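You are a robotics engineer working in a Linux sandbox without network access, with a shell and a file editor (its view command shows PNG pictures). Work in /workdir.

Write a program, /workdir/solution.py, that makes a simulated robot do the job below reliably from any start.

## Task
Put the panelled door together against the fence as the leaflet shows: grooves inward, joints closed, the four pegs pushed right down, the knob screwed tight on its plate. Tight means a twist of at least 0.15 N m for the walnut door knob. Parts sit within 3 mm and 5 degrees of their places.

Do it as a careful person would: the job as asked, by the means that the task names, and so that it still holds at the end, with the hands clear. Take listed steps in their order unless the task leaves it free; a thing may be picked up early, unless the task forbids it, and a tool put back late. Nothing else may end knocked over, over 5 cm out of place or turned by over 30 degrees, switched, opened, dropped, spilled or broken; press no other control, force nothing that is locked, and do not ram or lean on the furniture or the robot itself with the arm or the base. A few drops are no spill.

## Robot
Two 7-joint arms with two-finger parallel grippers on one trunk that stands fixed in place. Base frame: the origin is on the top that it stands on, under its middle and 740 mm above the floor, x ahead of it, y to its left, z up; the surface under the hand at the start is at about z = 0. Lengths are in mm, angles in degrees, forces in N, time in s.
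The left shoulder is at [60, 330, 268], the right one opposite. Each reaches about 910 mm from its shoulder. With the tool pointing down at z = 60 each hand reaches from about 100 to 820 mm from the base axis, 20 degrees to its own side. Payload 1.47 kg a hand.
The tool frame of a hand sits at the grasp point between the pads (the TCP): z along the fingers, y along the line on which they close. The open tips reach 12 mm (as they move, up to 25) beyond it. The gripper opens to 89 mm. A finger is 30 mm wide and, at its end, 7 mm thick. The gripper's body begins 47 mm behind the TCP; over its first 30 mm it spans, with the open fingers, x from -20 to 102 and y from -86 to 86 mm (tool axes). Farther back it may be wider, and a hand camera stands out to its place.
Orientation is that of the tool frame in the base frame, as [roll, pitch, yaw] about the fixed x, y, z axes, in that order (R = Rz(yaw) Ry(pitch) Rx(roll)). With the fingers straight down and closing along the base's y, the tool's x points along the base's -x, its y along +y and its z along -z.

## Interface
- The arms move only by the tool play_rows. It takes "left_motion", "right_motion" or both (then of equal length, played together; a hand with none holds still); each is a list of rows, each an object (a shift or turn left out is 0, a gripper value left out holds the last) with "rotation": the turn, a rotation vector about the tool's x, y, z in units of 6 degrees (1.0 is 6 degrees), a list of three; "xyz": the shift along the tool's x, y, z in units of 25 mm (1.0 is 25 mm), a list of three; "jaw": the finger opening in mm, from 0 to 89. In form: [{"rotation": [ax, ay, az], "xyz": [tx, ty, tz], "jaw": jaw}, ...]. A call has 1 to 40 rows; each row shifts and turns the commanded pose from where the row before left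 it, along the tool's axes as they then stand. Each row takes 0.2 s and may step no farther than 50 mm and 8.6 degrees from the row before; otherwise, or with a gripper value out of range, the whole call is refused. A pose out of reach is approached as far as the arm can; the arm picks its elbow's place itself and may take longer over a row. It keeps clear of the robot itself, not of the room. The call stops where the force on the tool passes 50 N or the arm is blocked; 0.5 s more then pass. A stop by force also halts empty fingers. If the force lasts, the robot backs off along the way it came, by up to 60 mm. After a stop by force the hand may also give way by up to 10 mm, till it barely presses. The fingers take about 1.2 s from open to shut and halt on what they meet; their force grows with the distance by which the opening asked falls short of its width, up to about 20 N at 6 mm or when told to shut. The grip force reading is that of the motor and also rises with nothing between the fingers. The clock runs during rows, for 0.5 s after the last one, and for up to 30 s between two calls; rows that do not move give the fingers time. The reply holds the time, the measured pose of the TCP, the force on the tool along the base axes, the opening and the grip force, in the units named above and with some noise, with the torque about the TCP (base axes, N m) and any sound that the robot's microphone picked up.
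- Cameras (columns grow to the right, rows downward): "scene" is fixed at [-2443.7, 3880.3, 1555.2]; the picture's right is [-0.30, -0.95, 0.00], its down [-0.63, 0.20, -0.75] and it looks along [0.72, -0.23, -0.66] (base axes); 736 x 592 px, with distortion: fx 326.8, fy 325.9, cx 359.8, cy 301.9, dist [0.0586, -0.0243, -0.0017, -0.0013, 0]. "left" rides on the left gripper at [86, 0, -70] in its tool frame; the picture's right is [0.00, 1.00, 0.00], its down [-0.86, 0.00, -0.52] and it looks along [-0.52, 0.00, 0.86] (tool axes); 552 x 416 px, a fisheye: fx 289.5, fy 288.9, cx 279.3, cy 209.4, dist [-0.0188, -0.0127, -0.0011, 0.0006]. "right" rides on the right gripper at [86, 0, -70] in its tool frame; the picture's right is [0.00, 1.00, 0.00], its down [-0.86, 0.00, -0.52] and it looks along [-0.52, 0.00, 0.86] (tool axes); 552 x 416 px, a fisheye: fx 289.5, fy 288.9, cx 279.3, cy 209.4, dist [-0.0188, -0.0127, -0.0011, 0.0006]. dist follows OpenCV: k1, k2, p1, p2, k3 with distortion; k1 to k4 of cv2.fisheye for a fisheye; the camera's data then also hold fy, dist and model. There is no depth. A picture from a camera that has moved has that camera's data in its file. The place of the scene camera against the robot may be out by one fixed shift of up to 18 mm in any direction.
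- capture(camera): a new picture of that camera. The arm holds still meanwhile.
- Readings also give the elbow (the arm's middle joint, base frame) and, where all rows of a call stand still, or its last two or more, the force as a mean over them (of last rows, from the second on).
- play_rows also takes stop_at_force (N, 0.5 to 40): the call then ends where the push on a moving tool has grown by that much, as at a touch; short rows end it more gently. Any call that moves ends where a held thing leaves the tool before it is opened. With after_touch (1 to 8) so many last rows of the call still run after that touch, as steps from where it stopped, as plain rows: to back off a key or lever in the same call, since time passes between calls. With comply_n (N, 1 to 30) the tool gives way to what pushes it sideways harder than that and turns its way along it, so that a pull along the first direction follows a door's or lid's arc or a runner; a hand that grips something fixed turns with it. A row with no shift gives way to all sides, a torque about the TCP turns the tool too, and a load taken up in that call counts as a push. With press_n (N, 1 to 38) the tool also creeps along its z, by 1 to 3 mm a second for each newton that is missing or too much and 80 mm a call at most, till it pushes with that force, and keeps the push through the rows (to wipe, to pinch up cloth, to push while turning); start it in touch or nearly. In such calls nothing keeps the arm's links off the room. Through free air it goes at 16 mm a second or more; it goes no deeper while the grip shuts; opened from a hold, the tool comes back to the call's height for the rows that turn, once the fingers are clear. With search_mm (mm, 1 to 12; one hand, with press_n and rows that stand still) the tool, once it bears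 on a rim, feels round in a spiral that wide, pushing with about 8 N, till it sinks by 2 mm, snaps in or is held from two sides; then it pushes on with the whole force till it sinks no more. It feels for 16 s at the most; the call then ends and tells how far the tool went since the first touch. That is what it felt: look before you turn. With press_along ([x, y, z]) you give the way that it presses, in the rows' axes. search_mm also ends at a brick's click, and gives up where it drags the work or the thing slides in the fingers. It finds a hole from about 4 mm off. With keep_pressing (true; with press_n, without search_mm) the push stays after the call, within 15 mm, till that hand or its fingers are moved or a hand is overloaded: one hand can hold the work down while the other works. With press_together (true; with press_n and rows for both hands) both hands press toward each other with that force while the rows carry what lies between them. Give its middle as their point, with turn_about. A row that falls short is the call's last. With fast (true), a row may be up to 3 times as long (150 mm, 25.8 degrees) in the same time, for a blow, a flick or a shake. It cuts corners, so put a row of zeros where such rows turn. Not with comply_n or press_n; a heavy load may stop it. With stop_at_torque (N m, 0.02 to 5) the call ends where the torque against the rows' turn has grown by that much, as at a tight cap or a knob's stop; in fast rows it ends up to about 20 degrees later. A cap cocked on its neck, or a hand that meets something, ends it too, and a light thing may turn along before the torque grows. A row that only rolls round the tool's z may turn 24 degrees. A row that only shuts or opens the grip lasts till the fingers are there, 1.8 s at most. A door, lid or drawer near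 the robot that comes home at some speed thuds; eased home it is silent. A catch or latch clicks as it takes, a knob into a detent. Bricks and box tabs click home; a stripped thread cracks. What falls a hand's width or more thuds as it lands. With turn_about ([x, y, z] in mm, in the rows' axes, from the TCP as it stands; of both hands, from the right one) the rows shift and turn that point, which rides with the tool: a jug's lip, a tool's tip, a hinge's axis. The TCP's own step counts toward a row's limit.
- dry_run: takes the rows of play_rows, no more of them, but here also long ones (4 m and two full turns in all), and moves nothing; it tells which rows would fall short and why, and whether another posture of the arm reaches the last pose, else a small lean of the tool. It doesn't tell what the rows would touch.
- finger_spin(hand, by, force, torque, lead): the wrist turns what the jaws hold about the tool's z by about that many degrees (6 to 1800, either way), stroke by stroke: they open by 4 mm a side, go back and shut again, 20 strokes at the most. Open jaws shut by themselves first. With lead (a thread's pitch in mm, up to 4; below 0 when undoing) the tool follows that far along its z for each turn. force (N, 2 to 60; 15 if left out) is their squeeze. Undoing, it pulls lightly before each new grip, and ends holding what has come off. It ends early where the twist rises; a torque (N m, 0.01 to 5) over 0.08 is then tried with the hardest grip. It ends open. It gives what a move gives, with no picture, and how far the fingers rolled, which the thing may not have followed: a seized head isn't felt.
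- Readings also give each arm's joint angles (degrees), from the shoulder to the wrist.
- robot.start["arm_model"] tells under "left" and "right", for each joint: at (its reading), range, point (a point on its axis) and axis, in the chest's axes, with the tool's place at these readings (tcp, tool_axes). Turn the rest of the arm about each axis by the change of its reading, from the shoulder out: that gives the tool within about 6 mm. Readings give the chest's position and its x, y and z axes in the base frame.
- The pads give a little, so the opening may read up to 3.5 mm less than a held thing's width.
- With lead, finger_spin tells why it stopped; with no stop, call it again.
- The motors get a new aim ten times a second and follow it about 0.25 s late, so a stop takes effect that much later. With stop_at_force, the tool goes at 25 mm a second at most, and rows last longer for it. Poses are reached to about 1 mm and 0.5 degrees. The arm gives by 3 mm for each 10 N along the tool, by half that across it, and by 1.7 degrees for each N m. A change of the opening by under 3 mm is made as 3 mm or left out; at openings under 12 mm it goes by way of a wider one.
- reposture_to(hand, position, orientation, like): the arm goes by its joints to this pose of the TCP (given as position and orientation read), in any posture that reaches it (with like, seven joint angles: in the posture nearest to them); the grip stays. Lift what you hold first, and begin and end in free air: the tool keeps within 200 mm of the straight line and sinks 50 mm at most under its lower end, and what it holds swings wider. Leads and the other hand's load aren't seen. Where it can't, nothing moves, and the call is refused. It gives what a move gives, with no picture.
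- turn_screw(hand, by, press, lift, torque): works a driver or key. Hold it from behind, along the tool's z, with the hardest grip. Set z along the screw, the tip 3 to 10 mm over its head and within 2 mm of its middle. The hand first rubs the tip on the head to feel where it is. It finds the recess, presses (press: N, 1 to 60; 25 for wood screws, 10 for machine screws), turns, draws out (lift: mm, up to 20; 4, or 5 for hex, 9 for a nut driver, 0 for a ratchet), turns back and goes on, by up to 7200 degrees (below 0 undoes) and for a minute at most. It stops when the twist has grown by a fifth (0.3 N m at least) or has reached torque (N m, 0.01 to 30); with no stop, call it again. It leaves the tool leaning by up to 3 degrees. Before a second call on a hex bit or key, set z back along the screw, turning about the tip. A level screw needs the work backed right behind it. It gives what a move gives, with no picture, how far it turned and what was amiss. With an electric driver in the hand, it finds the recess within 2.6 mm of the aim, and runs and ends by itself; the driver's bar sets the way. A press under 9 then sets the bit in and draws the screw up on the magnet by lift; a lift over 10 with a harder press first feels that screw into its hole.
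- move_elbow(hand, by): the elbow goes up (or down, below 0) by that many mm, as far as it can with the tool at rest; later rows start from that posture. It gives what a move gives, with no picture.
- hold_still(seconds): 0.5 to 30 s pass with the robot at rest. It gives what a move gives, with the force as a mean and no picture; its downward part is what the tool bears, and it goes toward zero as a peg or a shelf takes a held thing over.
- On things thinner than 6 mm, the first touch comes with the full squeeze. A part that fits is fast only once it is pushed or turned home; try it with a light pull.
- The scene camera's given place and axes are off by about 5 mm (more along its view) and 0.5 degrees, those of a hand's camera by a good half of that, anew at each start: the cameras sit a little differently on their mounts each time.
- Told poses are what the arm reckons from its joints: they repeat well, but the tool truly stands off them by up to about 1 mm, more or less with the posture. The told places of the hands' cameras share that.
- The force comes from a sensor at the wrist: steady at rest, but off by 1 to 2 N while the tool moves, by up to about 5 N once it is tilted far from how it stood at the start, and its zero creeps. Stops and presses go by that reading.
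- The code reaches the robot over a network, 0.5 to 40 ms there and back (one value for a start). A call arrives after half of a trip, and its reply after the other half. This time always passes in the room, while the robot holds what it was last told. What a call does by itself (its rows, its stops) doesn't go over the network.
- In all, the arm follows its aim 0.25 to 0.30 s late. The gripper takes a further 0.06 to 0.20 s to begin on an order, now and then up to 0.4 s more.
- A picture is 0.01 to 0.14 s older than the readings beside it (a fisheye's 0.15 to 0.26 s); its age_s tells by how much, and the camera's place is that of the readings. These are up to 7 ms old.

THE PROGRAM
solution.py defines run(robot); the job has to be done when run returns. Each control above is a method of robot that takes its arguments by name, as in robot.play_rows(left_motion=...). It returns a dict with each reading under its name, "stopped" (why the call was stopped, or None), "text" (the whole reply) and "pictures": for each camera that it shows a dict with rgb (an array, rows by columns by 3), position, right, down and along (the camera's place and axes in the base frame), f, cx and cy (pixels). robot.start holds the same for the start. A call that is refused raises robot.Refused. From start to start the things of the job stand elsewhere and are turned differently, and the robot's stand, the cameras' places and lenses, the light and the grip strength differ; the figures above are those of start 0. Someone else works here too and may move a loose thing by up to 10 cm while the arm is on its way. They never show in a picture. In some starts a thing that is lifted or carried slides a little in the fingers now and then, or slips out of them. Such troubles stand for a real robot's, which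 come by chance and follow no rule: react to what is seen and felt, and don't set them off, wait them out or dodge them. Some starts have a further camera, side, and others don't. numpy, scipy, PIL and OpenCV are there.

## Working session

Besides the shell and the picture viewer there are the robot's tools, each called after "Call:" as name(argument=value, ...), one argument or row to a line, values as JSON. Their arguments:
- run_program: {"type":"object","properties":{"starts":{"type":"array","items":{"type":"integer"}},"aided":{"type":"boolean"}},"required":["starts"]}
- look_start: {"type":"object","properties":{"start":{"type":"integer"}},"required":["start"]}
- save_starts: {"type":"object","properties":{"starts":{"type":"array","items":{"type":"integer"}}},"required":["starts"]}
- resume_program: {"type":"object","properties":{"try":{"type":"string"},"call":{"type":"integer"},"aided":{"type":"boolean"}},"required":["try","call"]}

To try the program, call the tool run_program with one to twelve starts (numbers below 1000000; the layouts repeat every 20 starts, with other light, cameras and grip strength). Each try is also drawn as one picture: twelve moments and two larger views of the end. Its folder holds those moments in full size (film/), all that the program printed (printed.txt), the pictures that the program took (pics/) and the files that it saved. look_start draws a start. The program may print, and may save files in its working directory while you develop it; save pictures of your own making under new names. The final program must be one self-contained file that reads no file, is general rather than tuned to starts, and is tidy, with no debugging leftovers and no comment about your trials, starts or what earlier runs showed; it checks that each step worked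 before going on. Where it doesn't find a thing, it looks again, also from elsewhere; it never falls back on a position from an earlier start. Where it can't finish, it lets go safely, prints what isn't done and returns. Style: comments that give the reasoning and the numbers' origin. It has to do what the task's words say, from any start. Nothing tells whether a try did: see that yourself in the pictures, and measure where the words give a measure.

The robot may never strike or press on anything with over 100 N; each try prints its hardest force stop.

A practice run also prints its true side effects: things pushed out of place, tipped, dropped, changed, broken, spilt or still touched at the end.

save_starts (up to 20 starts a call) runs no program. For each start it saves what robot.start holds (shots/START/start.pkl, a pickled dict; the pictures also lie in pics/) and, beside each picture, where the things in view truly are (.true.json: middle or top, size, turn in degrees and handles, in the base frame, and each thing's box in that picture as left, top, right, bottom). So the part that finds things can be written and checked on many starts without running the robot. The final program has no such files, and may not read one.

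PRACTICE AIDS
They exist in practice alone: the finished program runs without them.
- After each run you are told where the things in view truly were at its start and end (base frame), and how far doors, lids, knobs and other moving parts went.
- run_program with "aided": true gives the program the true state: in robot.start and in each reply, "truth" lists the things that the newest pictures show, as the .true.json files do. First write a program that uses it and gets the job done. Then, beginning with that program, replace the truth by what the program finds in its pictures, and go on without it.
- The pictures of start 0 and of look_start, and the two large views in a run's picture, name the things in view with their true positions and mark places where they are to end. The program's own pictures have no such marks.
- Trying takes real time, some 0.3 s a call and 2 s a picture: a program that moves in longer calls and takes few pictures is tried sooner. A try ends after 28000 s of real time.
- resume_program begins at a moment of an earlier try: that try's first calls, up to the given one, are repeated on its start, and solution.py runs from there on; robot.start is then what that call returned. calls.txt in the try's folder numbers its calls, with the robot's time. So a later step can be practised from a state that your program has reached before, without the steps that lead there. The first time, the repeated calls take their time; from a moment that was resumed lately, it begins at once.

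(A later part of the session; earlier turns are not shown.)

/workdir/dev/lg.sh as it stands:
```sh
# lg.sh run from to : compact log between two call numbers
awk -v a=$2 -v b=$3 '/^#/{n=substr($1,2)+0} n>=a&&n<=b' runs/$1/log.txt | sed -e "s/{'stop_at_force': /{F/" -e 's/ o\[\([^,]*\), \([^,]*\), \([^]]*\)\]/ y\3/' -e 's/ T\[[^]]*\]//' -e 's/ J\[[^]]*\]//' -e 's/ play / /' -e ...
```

Call:
run_program(
  starts=[145,147,152,153,154,155,156,157,158,159,165,167],
)

```text
start 145: the program ran to its end; ended at 1033 s after 458 calls; force stops 0; side effects: none; picture: runs/052_start145/film.png
truly, at the start (base frame, mm): hinge stile middle [256.0, -88.0, 9.0], turned 21.0 degrees; knob stile middle [364.0, 115.0, 14.0], turned -180.0 degrees; end rail middle [303.0, 49.0, 9.0], turned -3.0 degrees; narrow rail middle [400.0, -246.0, 9.0], turned 6.0 degrees; end rail middle [302.0, 253.0, 9.0], turned -54.0 degrees; narrow rail middle [391.0, -368.0, 9.0], turned -105.0 degrees; maple panel middle [252.0, -243.0, 9.0], turned -115.0 degrees; maple panel middle [268.0, -429.0, 9.0], turned -13.0 degrees; maple panel middle [328.0, -622.0, 9.0], turned 29.0 degrees; walnut peg middle [458.0, 237.0, 23.0], turned -90.0 degrees; walnut peg middle [502.0, 237.0, 23.0], turned -90.0 degrees; walnut peg middle [458.0, 193.0, 23.0], turned -90.0 degrees; walnut peg middle [502.0, 193.0, 23.0], turned -90.0 degrees; brass knob plate middle [425.0, -560.0, 12.0], turned -90.0 degrees; walnut door knob middle [413.0, -477.0, 14.0], turned -71.0 degrees; door leaflet middle [631.0, -76.0, 133.0], turned -90.0 degrees
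truly, at the end (base frame, mm): hinge stile middle [472.0, -160.0, 9.0], turned 90.0 degrees; knob stile middle [328.0, -161.0, 14.0], turned -90.0 degrees; end rail middle [400.0, -48.0, 9.0], turned 180.0 degrees; narrow rail middle [400.0, -124.0, 9.0], turned 0.0 degrees; end rail middle [400.0, -273.0, 9.0], turned 0.0 degrees; narrow rail middle [400.0, -195.0, 9.0], turned -180.0 degrees; maple panel middle [400.0, -88.0, 9.0], turned 0.0 degrees; maple panel middle [400.0, -159.0, 9.0], turned 0.0 degrees; maple panel middle [400.0, -230.0, 9.0], turned 0.0 degrees; walnut peg middle [468.0, -48.0, 19.0], turned -105.0 degrees; walnut peg middle [332.0, -274.0, 19.0], turned -75.0 degrees; walnut peg middle [468.0, -273.0, 19.0], turned -105.0 degrees; walnut peg middle [332.0, -48.0, 19.0], turned -75.0 degrees; brass knob plate middle [326.0, -161.0, 20.0], turned -90.0 degrees; walnut door knob middle [325.0, -161.0, 36.0], turned 88.0 degrees
The door is together.
real 1926

start 147: the program ran to its end; ended at 1071 s after 489 calls; force stops 0; side effects: none; picture: runs/052_start147/film.png
truly, at the start (base frame, mm): hinge stile middle [609.0, 255.0, 9.0], turned -90.0 degrees; knob stile middle [181.0, 64.0, 14.0], turned -34.0 degrees; end rail middle [256.0, 222.0, 9.0], turned 12.0 degrees; narrow rail middle [420.0, -128.0, 9.0], turned 16.0 degrees; end rail middle [375.0, 358.0, 9.0], turned 46.0 degrees; narrow rail middle [492.0, -463.0, 9.0], turned 132.0 degrees; maple panel middle [347.0, -332.0, 9.0], turned -109.0 degrees; maple panel middle [291.0, -502.0, 9.0], turned 2.0 degrees; maple panel middle [323.0, -638.0, 9.0], turned -163.0 degrees; walnut peg middle [458.0, 237.0, 23.0], turned -90.0 degrees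; walnut peg middle [502.0, 237.0, 23.0], turned -90.0 degrees; walnut peg middle [458.0, 193.0, 23.0], turned -90.0 degrees; walnut peg middle [502.0, 193.0, 23.0], turned -90.0 degrees; brass knob plate middle [425.0, -560.0, 12.0], turned -90.0 degrees; walnut door knob middle [388.0, -503.0, 14.0], turned 101.0 degrees; door leaflet middle [627.0, -119.0, 133.0], turned -87.0 degrees
truly, at the end (base frame, mm): hinge stile middle [472.0, -160.0, 9.0], turned 90.0 degrees; knob stile middle [328.0, -160.0, 14.0], turned -90.0 degrees; end rail middle [400.0, -47.0, 9.0], turned 180.0 degrees; narrow rail middle [400.0, -125.0, 9.0], turned 0.0 degrees; end rail middle [400.0, -273.0, 9.0], turned 0.0 degrees; narrow rail middle [400.0, -196.0, 9.0], turned -180.0 degrees; maple panel middle [400.0, -89.0, 9.0], turned 180.0 degrees; maple panel middle [400.0, -160.0, 9.0], turned 0.0 degrees; maple panel middle [400.0, -232.0, 9.0], turned 180.0 degrees; walnut peg middle [468.0, -48.0, 19.0], turned -105.0 degrees; walnut peg middle [332.0, -273.0, 19.0], turned -104.0 degrees; walnut peg middle [468.0, -274.0, 19.0], turned -105.0 degrees; walnut peg middle [332.0, -47.0, 19.0], turned -75.0 degrees; brass knob plate middle [325.0, -160.0, 20.0], turned -89.0 degrees; walnut door knob middle [325.0, -160.0, 36.0], turned -49.0 degrees; door leaflet middle [627.0, -119.0, 133.0], turned -87.0 degrees
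The door is together.
real 2068

start 152: the program ran to its end; ended at 194 s after 90 calls; force stops 0; side effects: none; picture: runs/052_start152/film.png
truly, at the start (base frame, mm): hinge stile middle [273.0, -167.0, 9.0], turned -156.0 degrees; knob stile middle [268.0, -4.0, 14.0], turned -15.0 degrees; end rail middle [641.0, 131.0, 9.0], turned -64.0 degrees; narrow rail middle [293.0, -356.0, 9.0], turned -38.0 degrees; end rail middle [349.0, 314.0, 9.0], turned -16.0 degrees; narrow rail middle [559.0, -536.0, 9.0], turned 29.0 degrees; maple panel middle [182.0, -361.0, 9.0], turned 100.0 degrees; maple panel middle [176.0, -531.0, 9.0], turned -16.0 degrees; maple panel middle [284.0, -638.0, 9.0], turned 12.0 degrees; walnut peg middle [458.0, 187.0, 23.0], turned -90.0 degrees; walnut peg middle [502.0, 187.0, 23.0], turned -90.0 degrees; walnut peg middle [458.0, 143.0, 23.0], turned -90.0 degrees; walnut peg middle [502.0, 143.0, 23.0], turned -90.0 degrees; brass knob plate middle [425.0, -610.0, 12.0], turned -90.0 degrees; walnut door knob middle [490.0, -442.0, 14.0], turned -76.0 degrees; door leaflet middle [635.0, -202.0, 133.0], turned -90.0 degrees
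truly, at the end (base frame, mm): hinge stile middle [472.0, -211.0, 9.0], turned 90.0 degrees; knob stile middle [280.0, 1.0, 14.0], turned 0.0 degrees; end rail middle [640.0, 130.0, 9.0], turned -64.0 degrees; narrow rail middle [293.0, -356.0, 9.0], turned -38.0 degrees; end rail middle [349.0, 314.0, 9.0], turned -16.0 degrees; narrow rail middle [559.0, -536.0, 9.0], turned 29.0 degrees; maple panel middle [182.0, -361.0, 9.0], turned 100.0 degrees; maple panel middle [176.0, -531.0, 9.0], turned -16.0 degrees; maple panel middle [284.0, -638.0, 9.0], turned 12.0 degrees; walnut peg middle [458.0, 187.0, 23.0], turned -90.0 degrees; walnut peg middle [502.0, 187.0, 23.0], turned -90.0 degrees; walnut peg middle [458.0, 143.0, 23.0], turned -90.0 degrees; walnut peg middle [502.0, 143.0, 23.0], turned -90.0 degrees; brass knob plate middle [425.0, -610.0, 12.0], turned -90.0 degrees; walnut door knob middle [490.0, -442.0, 14.0], turned -76.0 degrees; door leaflet middle [635.0, -202.0, 133.0], turned -90.0 degrees
Looking again: no clear way for the hand.
  at call 85 step 1
Looking again: no clear way for the hand.
  at call 90 step 1
Looking again: no clear way for the hand.
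  at call 90 step 1
Looking again: no clear way for the hand.
  at call 90 step 1
Looking again: no clear way for the hand.
  at call 90 step 1
Looking again: no clear way for the hand.
  at call 90 step 1
Looking again: no clear way for the hand.
  at call 90 step 1
Looking again: no clear way for the hand.
  at call 90 step 1
Stopped: too much went wrong. Not done: end rail, panel, narrow rail, panel, narrow rail, panel, end rail, knob stile, peg, peg, peg, peg, plate, knob.
  at call 90 step 1
The hand stays low: no clear way for the hand.
real 351

start 153: the program ran to its end; ended at 1030 s after 468 calls; force stops 0; side effects: none; picture: runs/052_start153/film.png
truly, at the start (base frame, mm): hinge stile middle [295.0, -41.0, 9.0], turned -18.0 degrees; knob stile middle [592.0, 392.0, 14.0], turned 168.0 degrees; end rail middle [278.0, 111.0, 9.0], turned 162.0 degrees; narrow rail middle [582.0, -397.0, 9.0], turned 98.0 degrees; end rail middle [323.0, 365.0, 9.0], turned -25.0 degrees; narrow rail middle [402.0, -240.0, 9.0], turned 102.0 degrees; maple panel middle [278.0, -183.0, 9.0], turned -68.0 degrees; maple panel middle [192.0, -362.0, 9.0], turned 65.0 degrees; maple panel middle [197.0, -512.0, 9.0], turned -140.0 degrees; walnut peg middle [458.0, 287.0, 23.0], turned -90.0 degrees; walnut peg middle [502.0, 287.0, 23.0], turned -90.0 degrees; walnut peg middle [458.0, 243.0, 23.0], turned -90.0 degrees; walnut peg middle [502.0, 243.0, 23.0], turned -90.0 degrees; brass knob plate middle [425.0, -510.0, 12.0], turned -90.0 degrees; walnut door knob middle [456.0, -454.0, 14.0], turned -170.0 degrees; door leaflet middle [635.0, -69.0, 133.0], turned -91.0 degrees
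truly, at the end (base frame, mm): hinge stile middle [472.0, -111.0, 9.0], turned 90.0 degrees; knob stile middle [328.0, -110.0, 14.0], turned -90.0 degrees; end rail middle [400.0, 3.0, 9.0], turned -180.0 degrees; narrow rail middle [400.0, -145.0, 9.0], turned -180.0 degrees; end rail middle [400.0, -223.0, 9.0], turned 0.0 degrees; narrow rail middle [400.0, -74.0, 9.0], turned 0.0 degrees; maple panel middle [400.0, -38.0, 9.0], turned 0.0 degrees; maple panel middle [400.0, -182.0, 9.0], turned 180.0 degrees; maple panel middle [400.0, -110.0, 9.0], turned -180.0 degrees; walnut peg middle [468.0, 3.0, 19.0], turned -105.0 degrees; walnut peg middle [332.0, 3.0, 19.0], turned -105.0 degrees; walnut peg middle [468.0, -223.0, 19.0], turned -75.0 degrees; walnut peg middle [332.0, -223.0, 19.0], turned -105.0 degrees; brass knob plate middle [325.0, -109.0, 20.0], turned -90.0 degrees; walnut door knob middle [325.0, -110.0, 36.0], turned 22.0 degrees; door leaflet middle [635.0, -69.0, 133.0], turned -91.0 degrees
Looking again: the narrow rail has slipped out.
  at call 182 step 5
The door is together.
real 1904

start 154: the program ran to its end; ended at 1025 s after 465 calls; force stops 0; side effects: none; picture: runs/052_start154/film.png
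truly, at the start (base frame, mm): hinge stile middle [406.0, 0.0, 9.0], turned -1.0 degrees; knob stile middle [425.0, 62.0, 14.0], turned 3.0 degrees; end rail middle [287.0, -108.0, 9.0], turned -45.0 degrees; narrow rail middle [433.0, -112.0, 9.0], turned -96.0 degrees; end rail middle [317.0, 229.0, 9.0], turned -12.0 degrees; narrow rail middle [344.0, -304.0, 9.0], turned -149.0 degrees; maple panel middle [223.0, -280.0, 9.0], turned 88.0 degrees; maple panel middle [174.0, -442.0, 9.0], turned -28.0 degrees; maple panel middle [300.0, -578.0, 9.0], turned 113.0 degrees; walnut peg middle [458.0, 187.0, 23.0], turned -90.0 degrees; walnut peg middle [502.0, 187.0, 23.0], turned -90.0 degrees; walnut peg middle [458.0, 143.0, 23.0], turned -90.0 degrees; walnut peg middle [502.0, 143.0, 23.0], turned -90.0 degrees; brass knob plate middle [425.0, -610.0, 12.0], turned -90.0 degrees; walnut door knob middle [426.0, -410.0, 14.0], turned -42.0 degrees; door leaflet middle [634.0, -257.0, 133.0], turned -88.0 degrees
truly, at the end (base frame, mm): hinge stile middle [472.0, -210.0, 9.0], turned 90.0 degrees; knob stile middle [328.0, -211.0, 14.0], turned -90.0 degrees; end rail middle [400.0, -98.0, 9.0], turned -180.0 degrees; narrow rail middle [400.0, -246.0, 9.0], turned 180.0 degrees; end rail middle [400.0, -324.0, 9.0], turned 0.0 degrees; narrow rail middle [400.0, -174.0, 9.0], turned -180.0 degrees; maple panel middle [400.0, -139.0, 9.0], turned -180.0 degrees; maple panel middle [400.0, -281.0, 9.0], turned 0.0 degrees; maple panel middle [400.0, -210.0, 9.0], turned -180.0 degrees; walnut peg middle [468.0, -324.0, 19.0], turned -105.0 degrees; walnut peg middle [332.0, -324.0, 19.0], turned -75.0 degrees; walnut peg middle [468.0, -98.0, 19.0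], turned -105.0 degrees; walnut peg middle [332.0, -98.0, 19.0], turned -75.0 degrees; brass knob plate middle [325.0, -211.0, 20.0], turned -90.0 degrees; walnut door knob middle [325.0, -211.0, 36.0], turned 120.0 degrees; narrow plane iron middle [350.0, 550.0, 17.0], turned -90.0 degrees
Looking again: the panel is not where it was.
  at call 121 step 2
The door is together.
real 1904

start 155: the program ran to its end; ended at 1213 s after 567 calls; force stops 0; side effects: none; picture: runs/052_start155/film.png
truly, at the start (base frame, mm): hinge stile middle [198.0, -29.0, 9.0], turned -2.0 degrees; knob stile middle [242.0, 164.0, 14.0], turned -11.0 degrees; end rail middle [310.0, 289.0, 9.0], turned -33.0 degrees; narrow rail middle [357.0, -170.0, 9.0], turned 146.0 degrees; end rail middle [580.0, 219.0, 9.0], turned -159.0 degrees; narrow rail middle [389.0, -339.0, 9.0], turned -89.0 degrees; maple panel middle [158.0, -155.0, 9.0], turned 76.0 degrees; maple panel middle [200.0, -312.0, 9.0], turned 115.0 degrees; maple panel middle [249.0, -424.0, 9.0], turned -3.0 degrees; walnut peg middle [408.0, 337.0, 23.0], turned -90.0 degrees; walnut peg middle [452.0, 337.0, 23.0], turned -90.0 degrees; walnut peg middle [408.0, 293.0, 23.0], turned -90.0 degrees; walnut peg middle [452.0, 293.0, 23.0], turned -90.0 degrees; brass knob plate middle [375.0, -460.0, 12.0], turned -90.0 degrees; walnut door knob middle [297.0, -331.0, 14.0], turned 38.0 degrees; door leaflet middle [595.0, -58.0, 133.0], turned -90.0 degrees
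truly, at the end (base frame, mm): hinge stile middle [422.0, -61.0, 9.0], turned 90.0 degrees; knob stile middle [278.0, -61.0, 14.0], turned -90.0 degrees; end rail middle [350.0, 52.0, 9.0], turned -180.0 degrees; narrow rail middle [350.0, -24.0, 9.0], turned -180.0 degrees; end rail middle [350.0, -173.0, 9.0], turned 0.0 degrees; narrow rail middle [350.0, -95.0, 9.0], turned 0.0 degrees; maple panel middle [350.0, 11.0, 9.0], turned -180.0 degrees; maple panel middle [350.0, -131.0, 9.0], turned -180.0 degrees; maple panel middle [350.0, -60.0, 9.0], turned 0.0 degrees; walnut peg middle [418.0, -173.0, 19.0], turned -165.0 degrees; walnut peg middle [282.0, 52.0, 19.0], turned -75.0 degrees; walnut peg middle [282.0, -174.0, 19.0], turned 165.0 degrees; walnut peg middle [418.0, 53.0, 19.0], turned -105.0 degrees; brass knob plate middle [276.0, -61.0, 20.0], turned -60.0 degrees; walnut door knob middle [275.0, -61.0, 36.0], turned -164.0 degrees; door leaflet middle [595.0, -58.0, 133.0], turned -90.0 degrees
Looking again: the panel is not where it was.
  at call 217 step 6
Looking again: the peg does not go in.
  at call 409 step 9
The door is together.
real 2260

start 156: the program ran to its end; ended at 1027 s after 459 calls; force stops 0; side effects: none; picture: runs/052_start156/film.png
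truly, at the start (base frame, mm): hinge stile middle [337.0, 20.0, 9.0], turned 8.0 degrees; knob stile middle [256.0, 255.0, 14.0], turned -171.0 degrees; end rail middle [640.0, 113.0, 9.0], turned 35.0 degrees; narrow rail middle [415.0, -423.0, 9.0], turned 165.0 degrees; end rail middle [375.0, -136.0, 9.0], turned -15.0 degrees; narrow rail middle [376.0, -269.0, 9.0], turned 64.0 degrees; maple panel middle [202.0, -303.0, 9.0], turned 175.0 degrees; maple panel middle [261.0, -456.0, 9.0], turned 21.0 degrees; maple panel middle [309.0, -633.0, 9.0], turned -119.0 degrees; walnut peg middle [458.0, 187.0, 23.0], turned -90.0 degrees; walnut peg middle [502.0, 187.0, 23.0], turned -90.0 degrees; walnut peg middle [458.0, 143.0, 23.0], turned -90.0 degrees; walnut peg middle [502.0, 143.0, 23.0], turned -90.0 degrees; brass knob plate middle [425.0, -610.0, 12.0], turned -90.0 degrees; walnut door knob middle [511.0, -421.0, 14.0], turned 165.0 degrees; door leaflet middle [641.0, -216.0, 133.0], turned -90.0 degrees
truly, at the end (base frame, mm): hinge stile middle [472.0, -210.0, 9.0], turned 90.0 degrees; knob stile middle [328.0, -210.0, 14.0], turned -90.0 degrees; end rail middle [400.0, -97.0, 9.0], turned 180.0 degrees; narrow rail middle [400.0, -175.0, 9.0], turned 180.0 degrees; end rail middle [400.0, -323.0, 9.0], turned 0.0 degrees; narrow rail middle [400.0, -246.0, 9.0], turned 0.0 degrees; maple panel middle [400.0, -139.0, 9.0], turned 180.0 degrees; maple panel middle [400.0, -210.0, 9.0], turned 0.0 degrees; maple panel middle [400.0, -282.0, 9.0], turned 0.0 degrees; walnut peg middle [468.0, -323.0, 19.0], turned -105.0 degrees; walnut peg middle [332.0, -324.0, 19.0], turned -75.0 degrees; walnut peg middle [468.0, -97.0, 19.0], turned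 -105.0 degrees; walnut peg middle [332.0, -98.0, 19.0], turned -75.0 degrees; brass knob plate middle [326.0, -210.0, 20.0], turned -57.0 degrees; walnut door knob middle [325.0, -210.0, 36.0], turned 12.0 degrees; door leaflet middle [641.0, -216.0, 133.0], turned -90.0 degrees
Looking again: the plate is not in the fingers.
  at call 391 step 13
The door is together.
real 1930

start 157: the program ran to its end; ended at 998 s after 515 calls; force stops 0; side effects: none; picture: runs/052_start157/film.png
truly, at the start (base frame, mm): hinge stile middle [234.0, -12.0, 9.0], turned 4.0 degrees; knob stile middle [406.0, 75.0, 14.0], turned 1.0 degrees; end rail middle [257.0, -214.0, 9.0], turned 35.0 degrees; narrow rail middle [218.0, -96.0, 9.0], turned 169.0 degrees; end rail middle [268.0, 268.0, 9.0], turned -28.0 degrees; narrow rail middle [372.0, -716.0, 9.0], turned 153.0 degrees; maple panel middle [253.0, -333.0, 9.0], turned 15.0 degrees; maple panel middle [212.0, -476.0, 9.0], turned -164.0 degrees; walnut peg middle [358.0, 187.0, 23.0], turned -90.0 degrees; walnut peg middle [402.0, 187.0, 23.0], turned -90.0 degrees; walnut peg middle [358.0, 143.0, 23.0], turned -90.0 degrees; walnut peg middle [402.0, 143.0, 23.0], turned -90.0 degrees; brass knob plate middle [325.0, -610.0, 12.0], turned -90.0 degrees; walnut door knob middle [322.0, -485.0, 14.0], turned 33.0 degrees; door leaflet middle [537.0, -241.0, 133.0], turned -90.0 degrees; enamel mug middle [565.0, -710.0, 40.0], turned -50.0 degrees
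truly, at the end (base frame, mm): hinge stile middle [372.0, -211.0, 9.0], turned 90.0 degrees; knob stile middle [406.0, 75.0, 14.0], turned 1.0 degrees; end rail middle [300.0, -98.0, 9.0], turned -180.0 degrees; narrow rail middle [300.0, -175.0, 9.0], turned 0.0 degrees; end rail middle [268.0, 268.0, 9.0], turned -28.0 degrees; narrow rail middle [300.0, -247.0, 9.0], turned -180.0 degrees; maple panel middle [299.0, -138.0, 9.0], turned -180.0 degrees; maple panel middle [287.0, -283.0, 9.0], turned 180.0 degrees; maple panel middle [300.0, -211.0, 9.0], turned 0.0 degrees; walnut peg middle [358.0, 187.0, 23.0], turned -90.0 degrees; walnut peg middle [402.0, 187.0, 23.0], turned -90.0 degrees; walnut peg middle [358.0, 143.0, 23.0], turned -90.0 degrees; walnut peg middle [402.0, 143.0, 23.0], turned -90.0 degrees; brass knob plate middle [325.0, -610.0, 12.0], turned -90.0 degrees; walnut door knob middle [322.0, -485.0, 14.0], turned 33.0 degrees; door leaflet middle [537.0, -241.0, 133.0], turned -90.0 degrees
Looking again: no hand can push there.
  at call 322 step 6
Looking again: no hand can push there.
  at call 347 step 6
Looking again: no hand can push there.
  at call 371 step 6
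Looking again: no hand can push there.
  at call 397 step 6
Looking again: no hand can push there.
  at call 439 step 6
Looking again: no hand can push there.
  at call 464 step 6
Looking again: no hand can push there.
  at call 489 step 6
Looking again: no hand can push there.
  at call 514 step 6
Stopped: too much went wrong. Not done: panel, end rail, knob stile, peg, peg, peg, peg, plate, knob.
  at call 514 step 6
real 1749

start 158: the program ran to its end; ended at 1544 s after 760 calls; force stops 0; side effects: none; picture: runs/052_start158/film.png
truly, at the start (base frame, mm): hinge stile middle [137.0, -161.0, 9.0], turned -157.0 degrees; knob stile middle [183.0, 95.0, 14.0], turned 69.0 degrees; end rail middle [351.0, -10.0, 9.0], turned 78.0 degrees; narrow rail middle [366.0, -196.0, 9.0], turned -87.0 degrees; end rail middle [227.0, 299.0, 9.0], turned -179.0 degrees; narrow rail middle [475.0, -331.0, 9.0], turned 176.0 degrees; maple panel middle [246.0, -292.0, 9.0], turned -2.0 degrees; maple panel middle [255.0, -370.0, 9.0], turned 0.0 degrees; maple panel middle [258.0, -479.0, 9.0], turned -161.0 degrees; walnut peg middle [408.0, 337.0, 23.0], turned -90.0 degrees; walnut peg middle [452.0, 337.0, 23.0], turned -90.0 degrees; walnut peg middle [408.0, 293.0, 23.0], turned -90.0 degrees; walnut peg middle [452.0, 293.0, 23.0], turned -90.0 degrees; brass knob plate middle [375.0, -460.0, 12.0], turned -90.0 degrees; walnut door knob middle [418.0, -390.0, 14.0], turned 155.0 degrees; door leaflet middle [578.0, -38.0, 133.0], turned -88.0 degrees
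truly, at the end (base frame, mm): hinge stile middle [422.0, -60.0, 9.0], turned 90.0 degrees; knob stile middle [278.0, -60.0, 14.0], turned -90.0 degrees; end rail middle [350.0, 52.0, 9.0], turned 180.0 degrees; narrow rail middle [350.0, -24.0, 9.0], turned 180.0 degrees; end rail middle [350.0, -173.0, 9.0], turned 0.0 degrees; narrow rail middle [350.0, -95.0, 9.0], turned 180.0 degrees; maple panel middle [350.0, 12.0, 9.0], turned 0.0 degrees; maple panel middle [350.0, -59.0, 9.0], turned 0.0 degrees; maple panel middle [350.0, -131.0, 9.0], turned 180.0 degrees; walnut peg middle [418.0, 53.0, 19.0], turned -105.0 degrees; walnut peg middle [282.0, -173.0, 19.0], turned -105.0 degrees; walnut peg middle [418.0, -173.0, 19.0], turned -136.0 degrees; walnut peg middle [282.0, 53.0, 19.0], turned -105.0 degrees; brass knob plate middle [276.0, -59.0, 20.0], turned -60.0 degrees; walnut door knob middle [275.0, -60.0, 36.0], turned -4.0 degrees; door leaflet middle [578.0, -38.0, 133.0], turned -88.0 degrees
Looking again: the narrow rail has slipped out.
  at call 53 step 0
Looking again: the hinge stile does not go home.
  at call 196 step 0
Looking again: the end rail has slipped out.
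  at call 443 step 7
Looking again: the end rail lay askew.
  at call 498 step 7
The door is together.
real 2665

start 159: the program ran to its end; ended at 1013 s after 447 calls; force stops 0; side effects: none; picture: runs/052_start159/film.png
truly, at the start (base frame, mm): hinge stile middle [368.0, 61.0, 9.0], turned 5.0 degrees; knob stile middle [353.0, 164.0, 14.0], turned 2.0 degrees; end rail middle [335.0, 241.0, 9.0], turned -15.0 degrees; narrow rail middle [400.0, -116.0, 9.0], turned 38.0 degrees; end rail middle [403.0, 387.0, 9.0], turned 77.0 degrees; narrow rail middle [546.0, -444.0, 9.0], turned 60.0 degrees; maple panel middle [202.0, -248.0, 9.0], turned -104.0 degrees; maple panel middle [318.0, -449.0, 9.0], turned 38.0 degrees; maple panel middle [368.0, -624.0, 9.0], turned -175.0 degrees; walnut peg middle [458.0, 287.0, 23.0], turned -90.0 degrees; walnut peg middle [502.0, 287.0, 23.0], turned -90.0 degrees; walnut peg middle [458.0, 243.0, 23.0], turned -90.0 degrees; walnut peg middle [502.0, 243.0, 23.0], turned -90.0 degrees; brass knob plate middle [425.0, -510.0, 12.0], turned -90.0 degrees; walnut door knob middle [437.0, -418.0, 14.0], turned 75.0 degrees; door leaflet middle [631.0, -149.0, 133.0], turned -94.0 degrees
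truly, at the end (base frame, mm): hinge stile middle [472.0, -110.0, 9.0], turned 90.0 degrees; knob stile middle [328.0, -110.0, 14.0], turned -90.0 degrees; end rail middle [400.0, 3.0, 9.0], turned -180.0 degrees; narrow rail middle [400.0, -74.0, 9.0], turned 0.0 degrees; end rail middle [400.0, -223.0, 9.0], turned 0.0 degrees; narrow rail middle [400.0, -145.0, 9.0], turned 180.0 degrees; maple panel middle [400.0, -38.0, 9.0], turned 0.0 degrees; maple panel middle [400.0, -110.0, 9.0], turned 0.0 degrees; maple panel middle [400.0, -181.0, 9.0], turned 180.0 degrees; walnut peg middle [468.0, 3.0, 19.0], turned -135.0 degrees; walnut peg middle [332.0, 3.0, 19.0], turned -105.0 degrees; walnut peg middle [468.0, -223.0, 19.0], turned -136.0 degrees; walnut peg middle [332.0, -223.0, 19.0], turned -71.0 degrees; brass knob plate middle [326.0, -110.0, 20.0], turned -90.0 degrees; walnut door knob middle [325.0, -110.0, 36.0], turned -97.0 degrees; door leaflet middle [631.0, -149.0, 133.0], turned -94.0 degrees
Looking again: the end rail has slipped out.
  at call 259 step 7
The door is together.
real 1896

start 165: the program ran to its end; ended at 1319 s after 602 calls; force stops 0; side effects: none; picture: runs/052_start165/film.png
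truly, at the start (base frame, mm): hinge stile middle [256.0, -88.0, 9.0], turned 21.0 degrees; knob stile middle [364.0, 115.0, 14.0], turned -180.0 degrees; end rail middle [303.0, 49.0, 9.0], turned -3.0 degrees; narrow rail middle [400.0, -246.0, 9.0], turned 6.0 degrees; end rail middle [302.0, 253.0, 9.0], turned -54.0 degrees; narrow rail middle [391.0, -368.0, 9.0], turned -105.0 degrees; maple panel middle [252.0, -243.0, 9.0], turned -115.0 degrees; maple panel middle [268.0, -429.0, 9.0], turned -13.0 degrees; maple panel middle [328.0, -622.0, 9.0], turned 29.0 degrees; walnut peg middle [458.0, 237.0, 23.0], turned -90.0 degrees; walnut peg middle [502.0, 237.0, 23.0], turned -90.0 degrees; walnut peg middle [458.0, 193.0, 23.0], turned -90.0 degrees; walnut peg middle [502.0, 193.0, 23.0], turned -90.0 degrees; brass knob plate middle [425.0, -560.0, 12.0], turned -90.0 degrees; walnut door knob middle [413.0, -477.0, 14.0], turned -71.0 degrees; door leaflet middle [631.0, -76.0, 133.0], turned -90.0 degrees
truly, at the end (base frame, mm): hinge stile middle [472.0, -160.0, 9.0], turned 90.0 degrees; knob stile middle [328.0, -160.0, 14.0], turned -90.0 degrees; end rail middle [400.0, -47.0, 9.0], turned 180.0 degrees; narrow rail middle [400.0, -124.0, 9.0], turned 0.0 degrees; end rail middle [400.0, -273.0, 9.0], turned 0.0 degrees; narrow rail middle [400.0, -195.0, 9.0], turned 180.0 degrees; maple panel middle [400.0, -88.0, 9.0], turned 0.0 degrees; maple panel middle [400.0, -160.0, 9.0], turned 0.0 degrees; maple panel middle [400.0, -231.0, 9.0], turned 0.0 degrees; walnut peg middle [468.0, -46.0, 19.0], turned -75.0 degrees; walnut peg middle [332.0, -274.0, 19.0], turned -105.0 degrees; walnut peg middle [468.0, -272.0, 19.0], turned -105.0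 degrees; walnut peg middle [332.0, -47.0, 19.0], turned -75.0 degrees; brass knob plate middle [326.0, -160.0, 20.0], turned -90.0 degrees; walnut door knob middle [325.0, -160.0, 36.0], turned 86.0 degrees
Looking again: the panel has slipped out.
  at call 121 step 2
Looking again: the narrow rail is not where it was.
  at call 186 step 3
Looking again: the narrow rail lay askew.
  at call 229 step 3
Looking again: the narrow rail lay askew.
  at call 269 step 3
The door is together.
real 2398

start 167: the program ran to its end; ended at 1075 s after 488 calls; force stops 0; side effects: none; picture: runs/052_start167/film.png
truly, at the start (base frame, mm): hinge stile middle [609.0, 255.0, 9.0], turned -90.0 degrees; knob stile middle [181.0, 64.0, 14.0], turned -34.0 degrees; end rail middle [256.0, 222.0, 9.0], turned 12.0 degrees; narrow rail middle [420.0, -128.0, 9.0], turned 16.0 degrees; end rail middle [375.0, 358.0, 9.0], turned 46.0 degrees; narrow rail middle [492.0, -463.0, 9.0], turned 132.0 degrees; maple panel middle [347.0, -332.0, 9.0], turned -109.0 degrees; maple panel middle [291.0, -502.0, 9.0], turned 2.0 degrees; maple panel middle [323.0, -638.0, 9.0], turned -163.0 degrees; walnut peg middle [458.0, 237.0, 23.0], turned -90.0 degrees; walnut peg middle [502.0, 237.0, 23.0], turned -90.0 degrees; walnut peg middle [458.0, 193.0, 23.0], turned -90.0 degrees; walnut peg middle [502.0, 193.0, 23.0], turned -90.0 degrees; brass knob plate middle [425.0, -560.0, 12.0], turned -90.0 degrees; walnut door knob middle [388.0, -503.0, 14.0], turned 101.0 degrees; door leaflet middle [627.0, -119.0, 133.0], turned -87.0 degrees
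truly, at the end (base frame, mm): hinge stile middle [472.0, -161.0, 9.0], turned 90.0 degrees; knob stile middle [328.0, -161.0, 14.0], turned -90.0 degrees; end rail middle [400.0, -48.0, 9.0], turned 180.0 degrees; narrow rail middle [400.0, -124.0, 9.0], turned 0.0 degrees; end rail middle [400.0, -274.0, 9.0], turned 0.0 degrees; narrow rail middle [400.0, -195.0, 9.0], turned 180.0 degrees; maple panel middle [400.0, -89.0, 9.0], turned 180.0 degrees; maple panel middle [400.0, -160.0, 9.0], turned 0.0 degrees; maple panel middle [400.0, -231.0, 9.0], turned 180.0 degrees; walnut peg middle [468.0, -47.0, 19.0], turned -105.0 degrees; walnut peg middle [332.0, -274.0, 19.0], turned -105.0 degrees; walnut peg middle [469.0, -273.0, 19.0], turned -105.0 degrees; walnut peg middle [332.0, -48.0, 19.0], turned -75.0 degrees; brass knob plate middle [326.0, -162.0, 20.0], turned -79.0 degrees; walnut door knob middle [325.0, -161.0, 36.0], turned -94.0 degrees
The door is together.
real 2030
```

```bash
cd /workdir; W=190 bash dev/lg.sh 052_start152 60 95 x
```

```text
#60 r t128.1 p[420.3,-210.0,94.5] y0.0 F[0.3,-0.1,0.0] w59.5 g0.0 
#61 cap right -> pic 17
< hinge stile[ 434.1 -209.9 90.2]
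 off 0 [-38.52 -0.24 0.14]
> enter 0 hinge stile[ 434.1 -209.9 90.2] G(right,0.0,180) ..
> seize hinge stile[ 434.1 -209.9 90.2] G(right,0.0,180) .. 7
#62 r t131.8 p[434.4,-209.9,74.7] y89.9 F[-0.1,-0.3,0.3] w42.4 g0.0 
#63 r {F8.0} t134.5 p[434.2,-210.1,27.5] y90.3 F[0.2,-0.4,0.3] w42.4 g0.0 
#64 r t135.6 p[434.0,-210.1,27.5] y90.3 F[0.3,-0.3,0.2] w36.0 g22.0 
> glide 0 hinge stile[ 434.2 -209.9 90.2] G(right,-0.2,180) .. -34 0.0 10
#65 r {F10.0} t137.2 p[439.0,-209.1,27.3] y90.0 F[-0.9,0.0,1.5] w36.0 g21.6 
> glide 0 hinge stile[ 438.8 -209.2 90. ] G(right,-0.2,180) .. -18.0 0.0 4.5
#66 r {F4.5} t139.7 p[454.6,-209.9,27.4] y90.0 F[0.1,0.9,0.2] w36.0 g21.6 
#67 r t141.2 p[454.6,-209.9,27.4] y90.0 F[0.0,-0.2,0.2] w40.4 g0.0 
#68 r t142.5 p[454.7,-209.8,74.4] y90.0 F[0.1,-0.2,0.2] w40.4 g0.1 
> push [ 436.6 -209.72 0.01] 24.003825470242255 12 70
#69 r t146.1 p[416.7,-210.0,68.4] y0.3 F[0.2,0.0,0.1] w69.5 g0.0 
#70 r {F8.0} t148.7 p[416.7,-210.2,21.6] y-0.1 F[-0.1,-0.3,0.3] w69.5 g0.1 
#71 r {F12.0} t153.6 p[439.6,-210.2,20.9] y0.1 F[-9.4,0.2,3.1] w69.9 g1.0 
#72 r t155.6 p[415.7,-209.9,68.8] y0.0 F[0.2,-0.4,0.3] w69.5 g0.0 
> inspect 0 hinge stile[ 472.6 -209.7 90. ] ..
#73 r t157.2 p[419.8,-209.8,94.8] y0.0 F[-0.1,-0.2,0.2] w59.5 g0.3 
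#74 cap right -> pic 18
< hinge stile[ 472.1 -210. 90. ]
 off 0 [-0.15 0.07 -0.08]
=== state 1 after call 74
> fit 1
> find_groove end rail[639. 130.3 116.3]
#75 r t164.4 p[567.3,56.3,70.8] y146.2 F[-0.1,-0.2,0.1] w88.4 g0.1 
#76 cap right -> pic 19
< end rail[640.2 131.1 116.1]
> bring end rail[640.2 131.1 296.1] ..
> take end rail[640.2 131.1 296.1] G(left,-35.0,180)
#77 r t172.1 p[388.4,-241.6,320.5] y15.0 F[-0.2,-0.3,0.1] w88.4 g0.0 
#78 move r {'by': 60} t173.1 p[388.6,-241.7,320.3] y15.0 F[-0.1,-0.5,0.2] w88.4 g0.0 
#79 r t175.1 p[388.9,-418.4,430.6] y-15.1 F[0.1,-0.1,0.4] w88.4 g0.0 
#80 l t177.0 p[388.4,241.2,320.0] y-15.2 F[0.1,0.0,-0.1] w88.8 g0.1 
#81 l t180.6 p[624.6,162.8,73.9] y-63.8 F[0.0,0.2,-0.2] w46.0 g0.1 
#82 cap left -> pic 20
< end rail[640.5 130.6 296.3]
> seize end rail[640.5 130.6 296.3] G(left,-35.0,180)
#83 l {F8.0} t183.4 p[624.4,162.1,27.8] y-63.8 F[0.1,0.1,0.0] w46.0 g0.0 
#84 l t184.6 p[624.4,162.1,27.7] y-63.8 F[0.2,0.0,0.1] w36.0 g21.6 
#85 l t185.5 p[625.0,161.9,59.9] y-63.8 F[0.1,0.1,-0.6] w36.0 g22.1 
> lay end rail[640.5 130.3 -63.7]z32 G(left,-35.3,180) end rail[550.1 60.6 0. ]
RETRY no clear way for the hand build>step>fit>bring>fetch>lay>travel
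> let_go
#86 l t186.7 p[625.0,161.8,59.5] y-63.8 F[0.1,0.0,-0.8] w36.0 g21.6 
> lay end rail[640.5 130.3 -63.7]z32 G(left,-35.3,180) end rail[550.1 90.6 45. ]
#87 l t188.1 p[625.0,161.8,59.5] y-63.8 F[0.0,0.1,-0.7] w36.0 g21.6 
#88 l {F5.0} t190.8 p[624.8,161.9,28.0] y-63.8 F[0.4,0.3,0.3] w36.0 g21.7 stopped in row 9 (left hand): the force on the tool changed by as much as was asked; the commanded pose now lies on 
#89 l t192.2 p[624.7,161.8,28.0] y-63.8 F[0.1,0.2,0.1] w43.2 g0.2 
#90 l t193.6 p[624.8,162.2,73.6] y-63.8 F[0.0,0.0,-0.3] w43.2 g0.0 
=== state r90 after call 90
> survey
RETRY no clear way for the hand build>survey>overview>view_from>use>park>rise>travel
> let_go
=== state r90 after call 90
> survey
RETRY no clear way for the hand build>survey>overview>view_from>use>park>rise>travel
> let_go
=== state r90 after call 90
> survey
RETRY no clear way for the hand build>survey>overview>view_from>use>park>rise>travel
> let_go
=== state r90 after call 90
> survey
RETRY no clear way for the hand build>survey>overview>view_from>use>park>rise>travel
> let_go
=== state r90 after call 90
> survey
RETRY no clear way for the hand build>survey>overview>view_from>use>park>rise>travel
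> let_go
=== state r90 after call 90
> survey
RETRY no clear way for the hand build>survey>overview>view_from>use>park>rise>travel
> let_go
=== state r90 after call 90
> survey
RETRY no clear way for the hand build>survey>overview>view_from>use>park>rise>travel
> let_go
=== state r90 after call 90
RETRY too much went wrong run>build
> let_go
=== state r90 after call 90
```

```bash
cd /workdir && W=170 bash dev/lg.sh 052_start157 262 350 x | grep -v '^#.*cap' | head -120
```

```text
#262 r {F8.0} t529.5 p[300.0,-310.0,26.0] y90.2 F[-0.5,-0.2,0.3] w50.0 g0.1 
#263 r {F10.0} t535.1 p[299.8,-275.7,26.3] y90.2 F[-0.4,0.0,0.2] w50.0 g0.2 
#264 r t537.0 p[300.4,-310.3,72.8] y90.2 F[-0.4,0.3,0.0] w50.0 g0.0 
> inspect 5 narrow rail[ 300.5 -247.7 180.2] ..
#265 r t540.7 p[319.9,-247.1,94.8] y0.1 F[-0.5,-0.1,-0.1] w60.1 g0.0 
< narrow rail[ 300.4 -248.1 180.2]
 off 5 [-0.29 -0.61 0.04]
=== state 6 after call 266
> fit 6
> bring panel[ 213.2 -476.8 16.5] ..
> drag panel[ 213.2 -476.8 16.5]
#267 r t544.0 p[270.0,-407.3,74.9] y-83.7 F[-0.9,0.1,0.3] w0.0 g22.9 
#268 r t546.1 p[240.5,-503.4,75.2] y-133.8 F[-0.3,-0.1,0.1] w0.0 g22.6 
#269 r t547.5 p[211.5,-475.2,75.3] y-133.7 F[-0.5,0.1,0.3] w0.0 g22.9 
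< panel[ 212.5 -477.5 16.3]
#271 r {F20.0} t549.9 p[210.9,-475.0,42.9] y-133.7 F[-0.9,0.8,5.9] w0.0 g22.5 
#272 r {F20.0} t551.2 p[230.4,-476.1,42.6] y-133.7 F[-3.0,-1.5,6.3] w0.0 g22.8 
#273 r t552.9 p[240.2,-501.7,75.0] y-133.6 F[-0.4,0.0,0.2] w0.0 g22.8 
< panel[ 231.6 -477.9 16.6]
> take panel[ 231.6 -477.9 16.6] G(right,18.0,180)
#275 r t558.0 p[249.1,-472.3,71.9] y16.5 F[-0.2,-0.3,0.2] w64.8 g0.1 
< panel[ 232.1 -477.5 16.4]
> seize panel[ 232.1 -477.5 16.4] G(right,18.0,180)
#277 r {F8.0} t560.9 p[249.1,-472.4,24.2] y16.5 F[-0.4,-0.1,0.2] w64.8 g0.2 
#278 r t562.8 p[249.5,-472.8,24.6] y16.5 F[-0.1,-0.1,0.4] w54.7 g26.9 
#279 r t563.7 p[249.3,-472.3,56.6] y16.5 F[-0.4,0.3,-0.6] w54.7 g27.4 
> lay panel[ 232. -477.4 16.5]z32 G(right,18.0,180) panel[ 286.9 -312.5 0.2]
#280 r t565.9 p[305.1,-312.2,56.8] y0.3 F[-0.3,-0.1,-0.7] w54.7 g27.6 
#281 r {F10.0} t567.8 p[305.3,-312.7,24.8] y0.3 F[-0.8,0.1,1.4] w54.7 g26.4 
#282 r t568.9 p[305.3,-312.7,24.7] y-0.2 F[-0.2,0.0,0.5] w65.9 g0.1 
#283 r t570.3 p[304.4,-312.8,69.7] y-0.2 F[-0.6,0.0,-0.2] w65.9 g0.0 
< panel[ 287.5 -313.2 -0.4]
> inspect 6 panel[ 287.5 -313.2 -0.4] ..
#285 r t573.8 p[388.8,-242.5,320.1] y14.9 F[-0.6,0.4,0.0] w65.9 g0.1 
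#286 r t575.8 p[388.4,-418.9,430.1] y-15.1 F[-0.6,0.2,0.2] w65.9 g0.1 
#287 l t577.7 p[388.7,242.1,319.8] y-15.1 F[-0.3,-0.1,-0.1] w62.0 g0.1 
#288 l t581.6 p[348.2,-56.5,96.3] y-6.9 F[-0.1,0.3,-0.1] w58.8 g0.1 
#289 l t583.8 p[312.7,-312.8,96.1] y0.2 F[-0.2,0.1,-0.2] w58.8 g0.0 
< panel[ 286.7 -313.1 -0.3]
 off 6 [-13.42 -29.73 -0.48]
> slide 6 panel[ 286.7 -313.1 -0.3] G(left,0.0,180) .. 0 -29.72571054545905
> seize panel[ 286.7 -313.1 -0.3] G(left,0.0,180) ..
#291 l t586.2 p[286.7,-313.7,72.7] y-0.2 F[-0.2,-0.1,-0.3] w64.8 g0.0 
#292 l {F8.0} t589.0 p[286.7,-313.4,24.4] y-0.2 F[-0.4,-0.1,0.3] w64.8 g0.0 
#293 l t590.6 p[286.6,-313.2,24.3] y-0.2 F[-0.2,0.2,0.2] w54.7 g27.6 
> glide 6 panel[ 286.8 -313.3 -0.3] G(left,-0.1,180) .. 0 -29.72571054545905 10
#294 l {F10.0} t592.9 p[295.9,-313.5,24.5] y-0.2 F[-6.5,1.9,1.7] w54.7 g27.6 
#295 l t594.5 p[295.9,-313.4,24.4] y-0.2 F[-0.5,0.2,-0.3] w62.0 g0.0 
#296 l t595.8 p[299.9,-312.9,70.4] y-0.2 F[-0.3,0.2,-0.1] w62.0 g0.0 
> push [ 300.2 -340.56 90.16] 29.72571054545908 10 50
#297 l t598.8 p[374.1,156.9,71.1] y-12.7 F[-0.2,-0.1,0.0] w62.0 g0.0 
#298 l t601.5 p[388.0,241.2,320.6] y-15.2 F[-0.3,-0.1,-0.2] w62.0 g0.0 
#299 l t603.4 p[388.1,418.1,430.4] y15.1 F[-0.3,-0.2,-0.3] w62.0 g0.1 
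#300 r t605.4 p[388.3,-241.0,319.9] y15.1 F[-0.7,0.3,0.3] w65.9 g0.1 
#301 r t610.0 p[300.6,-360.2,73.3] y90.2 F[-0.9,0.1,0.1] w50.0 g0.1 
#302 r {F8.0} t612.5 p[300.5,-359.9,25.7] y90.1 F[-0.7,0.4,0.2] w50.0 g0.1 
#303 r {F10.0} t618.0 p[300.3,-325.4,26.5] y90.2 F[-0.4,0.2,0.1] w50.0 g0.1 
#304 r t620.0 p[299.9,-360.5,73.0] y90.2 F[-0.6,0.1,0.0] w50.0 g0.0 
> inspect 6 panel[ 300. -282.9 0.2] ..
#305 r t624.7 p[389.6,-242.1,320.2] y14.8 F[-0.4,0.4,-0.1] w50.0 g0.1 
#306 r t626.6 p[389.1,-418.1,429.5] y-14.9 F[-0.5,0.3,0.0] w50.0 g0.1 
#307 l t628.5 p[388.7,241.4,320.5] y-14.9 F[-0.2,-0.1,-0.4] w62.0 g0.1 
#308 l t632.1 p[348.2,-64.3,95.2] y-6.2 F[-0.1,-0.1,-0.3] w58.8 g0.0 
#309 l t634.0 p[319.4,-282.3,95.6] y0.0 F[0.0,0.0,-0.5] w58.8 g0.1 
< panel[ 296.4 -283.1 0.3]
 off 6 [-3.82 0.15 0.13]
> push [ 237.89 -283.27 0.16] 3.821072028928782 10 30
#311 l t637.7 p[223.7,-282.9,73.8] y-90.0 F[-0.1,-0.1,-0.3] w0.0 g20.2 
#312 l {F8.0} t640.2 p[223.9,-283.4,27.0] y-89.9 F[-0.3,0.1,0.1] w0.0 g20.1 
#313 l {F10.0} t642.4 p[232.6,-283.3,28.2] y-89.9 F[-1.5,-0.1,2.2] w0.0 g19.7 
#314 l t644.1 p[223.8,-282.4,74.1] y-89.9 F[-0.1,-0.1,-0.4] w0.0 g19.9 
> inspect 6 panel[ 300.1 -283.1 0.2] ..
#315 l t647.8 p[320.1,-283.8,94.9] y0.2 F[-0.1,-0.1,-0.3] w59.6 g0.1 
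< panel[ 293.7 -282.9 0.1]
 off 6 [-5.98 0.38 -0.05]
> push [ 235.22 -283.05 0.16] 5.984383709326423 10 30
#317 l t651.5 p[221.9,-282.8,74.0] y-89.9 F[-0.3,-0.1,-0.3] w0.0 g22.1 
#318 l {F8.0} t654.0 p[221.4,-282.8,26.5] y-89.8 F[-0.3,0.0,-0.3] w0.0 g22.2 
#319 l {F10.0} t656.6 p[232.7,-282.7,28.3] y-89.8 F[-0.3,0.4,0.4] w0.0 g22.3 
#320 l t658.3 p[221.6,-283.4,74.2] y-89.8 F[-0.3,0.0,-0.3] w0.0 g22.4 
> inspect 6 panel[ 300.2 -282.9 0.2] ..
#321 l t662.0 p[320.2,-283.2,94.9] y0.1 F[-0.1,0.0,-0.5] w59.6 g0.0 
< panel[ 290.3 -283.3 0.1]
 off 6 [-9.57 -0.2 -0.02]
> push [ 231.79 -283.42 0.16] 9.573897994850142 10 30
RETRY no hand can push there build>step>fit>settle><genexpr>>advance>shove>push
> let_go
=== state r322 after call 322
> survey
#323 l t665.5 p[377.3,154.5,95.6] y-12.4 F[-0.1,-0.2,-0.2] w59.6 g0.0 
#324 l t668.2 p[388.0,241.3,321.2] y-15.0 F[-0.1,0.0,-0.4] w59.6 g0.1 
#325 l t670.1 p[388.6,417.6,430.5] y14.7 F[-0.3,0.0,-0.2] w59.6 g0.0 
#326 r t672.5 p[400.1,-169.6,319.3] y-0.2 F[-0.5,0.0,0.1] w88.8 g0.0 
#328 r t674.8 p[374.9,-387.3,319.8] y4.8 F[-0.6,0.5,0.0] w88.8 g0.2 
#329 r t677.0 p[342.7,-650.0,320.6] y10.4 F[-0.4,0.3,-0.3] w88.8 g0.0 
#331 r t680.4 p[361.4,-651.5,321.1] y76.2 F[-0.3,0.2,-0.2] w88.8 g0.3 
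#333 r t682.3 p[347.5,-386.1,320.2] y30.4 F[-0.5,0.3,0.1] w88.8 g0.0 
#334 r t684.0 p[338.8,-210.1,319.2] y0.2 F[-0.4,0.2,-0.3] w88.8 g0.0 
#335 move r {'by': 60} t685.2 p[339.1,-210.8,319.0] y0.2 F[-0.4,0.4,0.0] w88.8 g0.1 
#337 r t688.1 p[269.9,-350.7,320.3] y-79.9 F[-0.4,0.3,0.0] w88.8 g0.0 
#338 move r {'by': 60} t689.2 p[270.0,-350.7,320.1] y-79.9 F[-0.4,0.2,0.4] w88.8 g0.1 
#340 r t691.8 p[388.4,-417.8,430.7] y-15.1 F[-0.7,0.5,0.2] w88.8 g0.1 
#341 l t693.3 p[357.3,205.4,361.2] y5.9 F[-0.3,0.5,0.0] w88.3 g0.1 
#342 l t695.6 p[340.3,79.5,319.4] y0.5 F[-0.3,0.2,-0.2] w88.3 g0.0 
#344 l t699.4 p[369.4,129.1,319.6] y-109.7 F[-0.3,-0.2,-0.3] w88.3 g0.0 
> identify ..
> find_fallen ..
 built 6 knob stile[406.4 75.2 0.6] end rail[268. 266.6 152. ] panel[ 291.1 -283.6 0.2] knob[ 322.5 -486. -4. ] plate[ 325.5 -611.2 -0.2]z10 peg[357.9 142.4 0.2]z4 peg[35
> fit 6
> inspect 6 panel[ 291.1 -283.6 0.2] ..
#346 l t706.0 p[315.8,-242.4,94.6] y0.0 F[-0.2,0.2,-0.4] w59.6 g0.0 
< panel[ 290.3 -283.4 0.1]
 off 6 [-9.83 0.07 -0.1 ]
> push [ 231.78 -283.52 0.16] 9.828211705074025 10 30
RETRY no hand can push there build>step>fit>settle><genexpr>>advance>shove>push
> let_go
=== state r347 after call 347
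> survey
#348 l t708.6 p[374.8,154.2,94.7] y-12.2 F[-0.3,0.2,-0.1] w59.6 g0.1 
#349 l t711.3 p[387.6,242.5,319.9] y-15.0 F[-0.3,0.2,-0.2] w59.6 g0.0 
```

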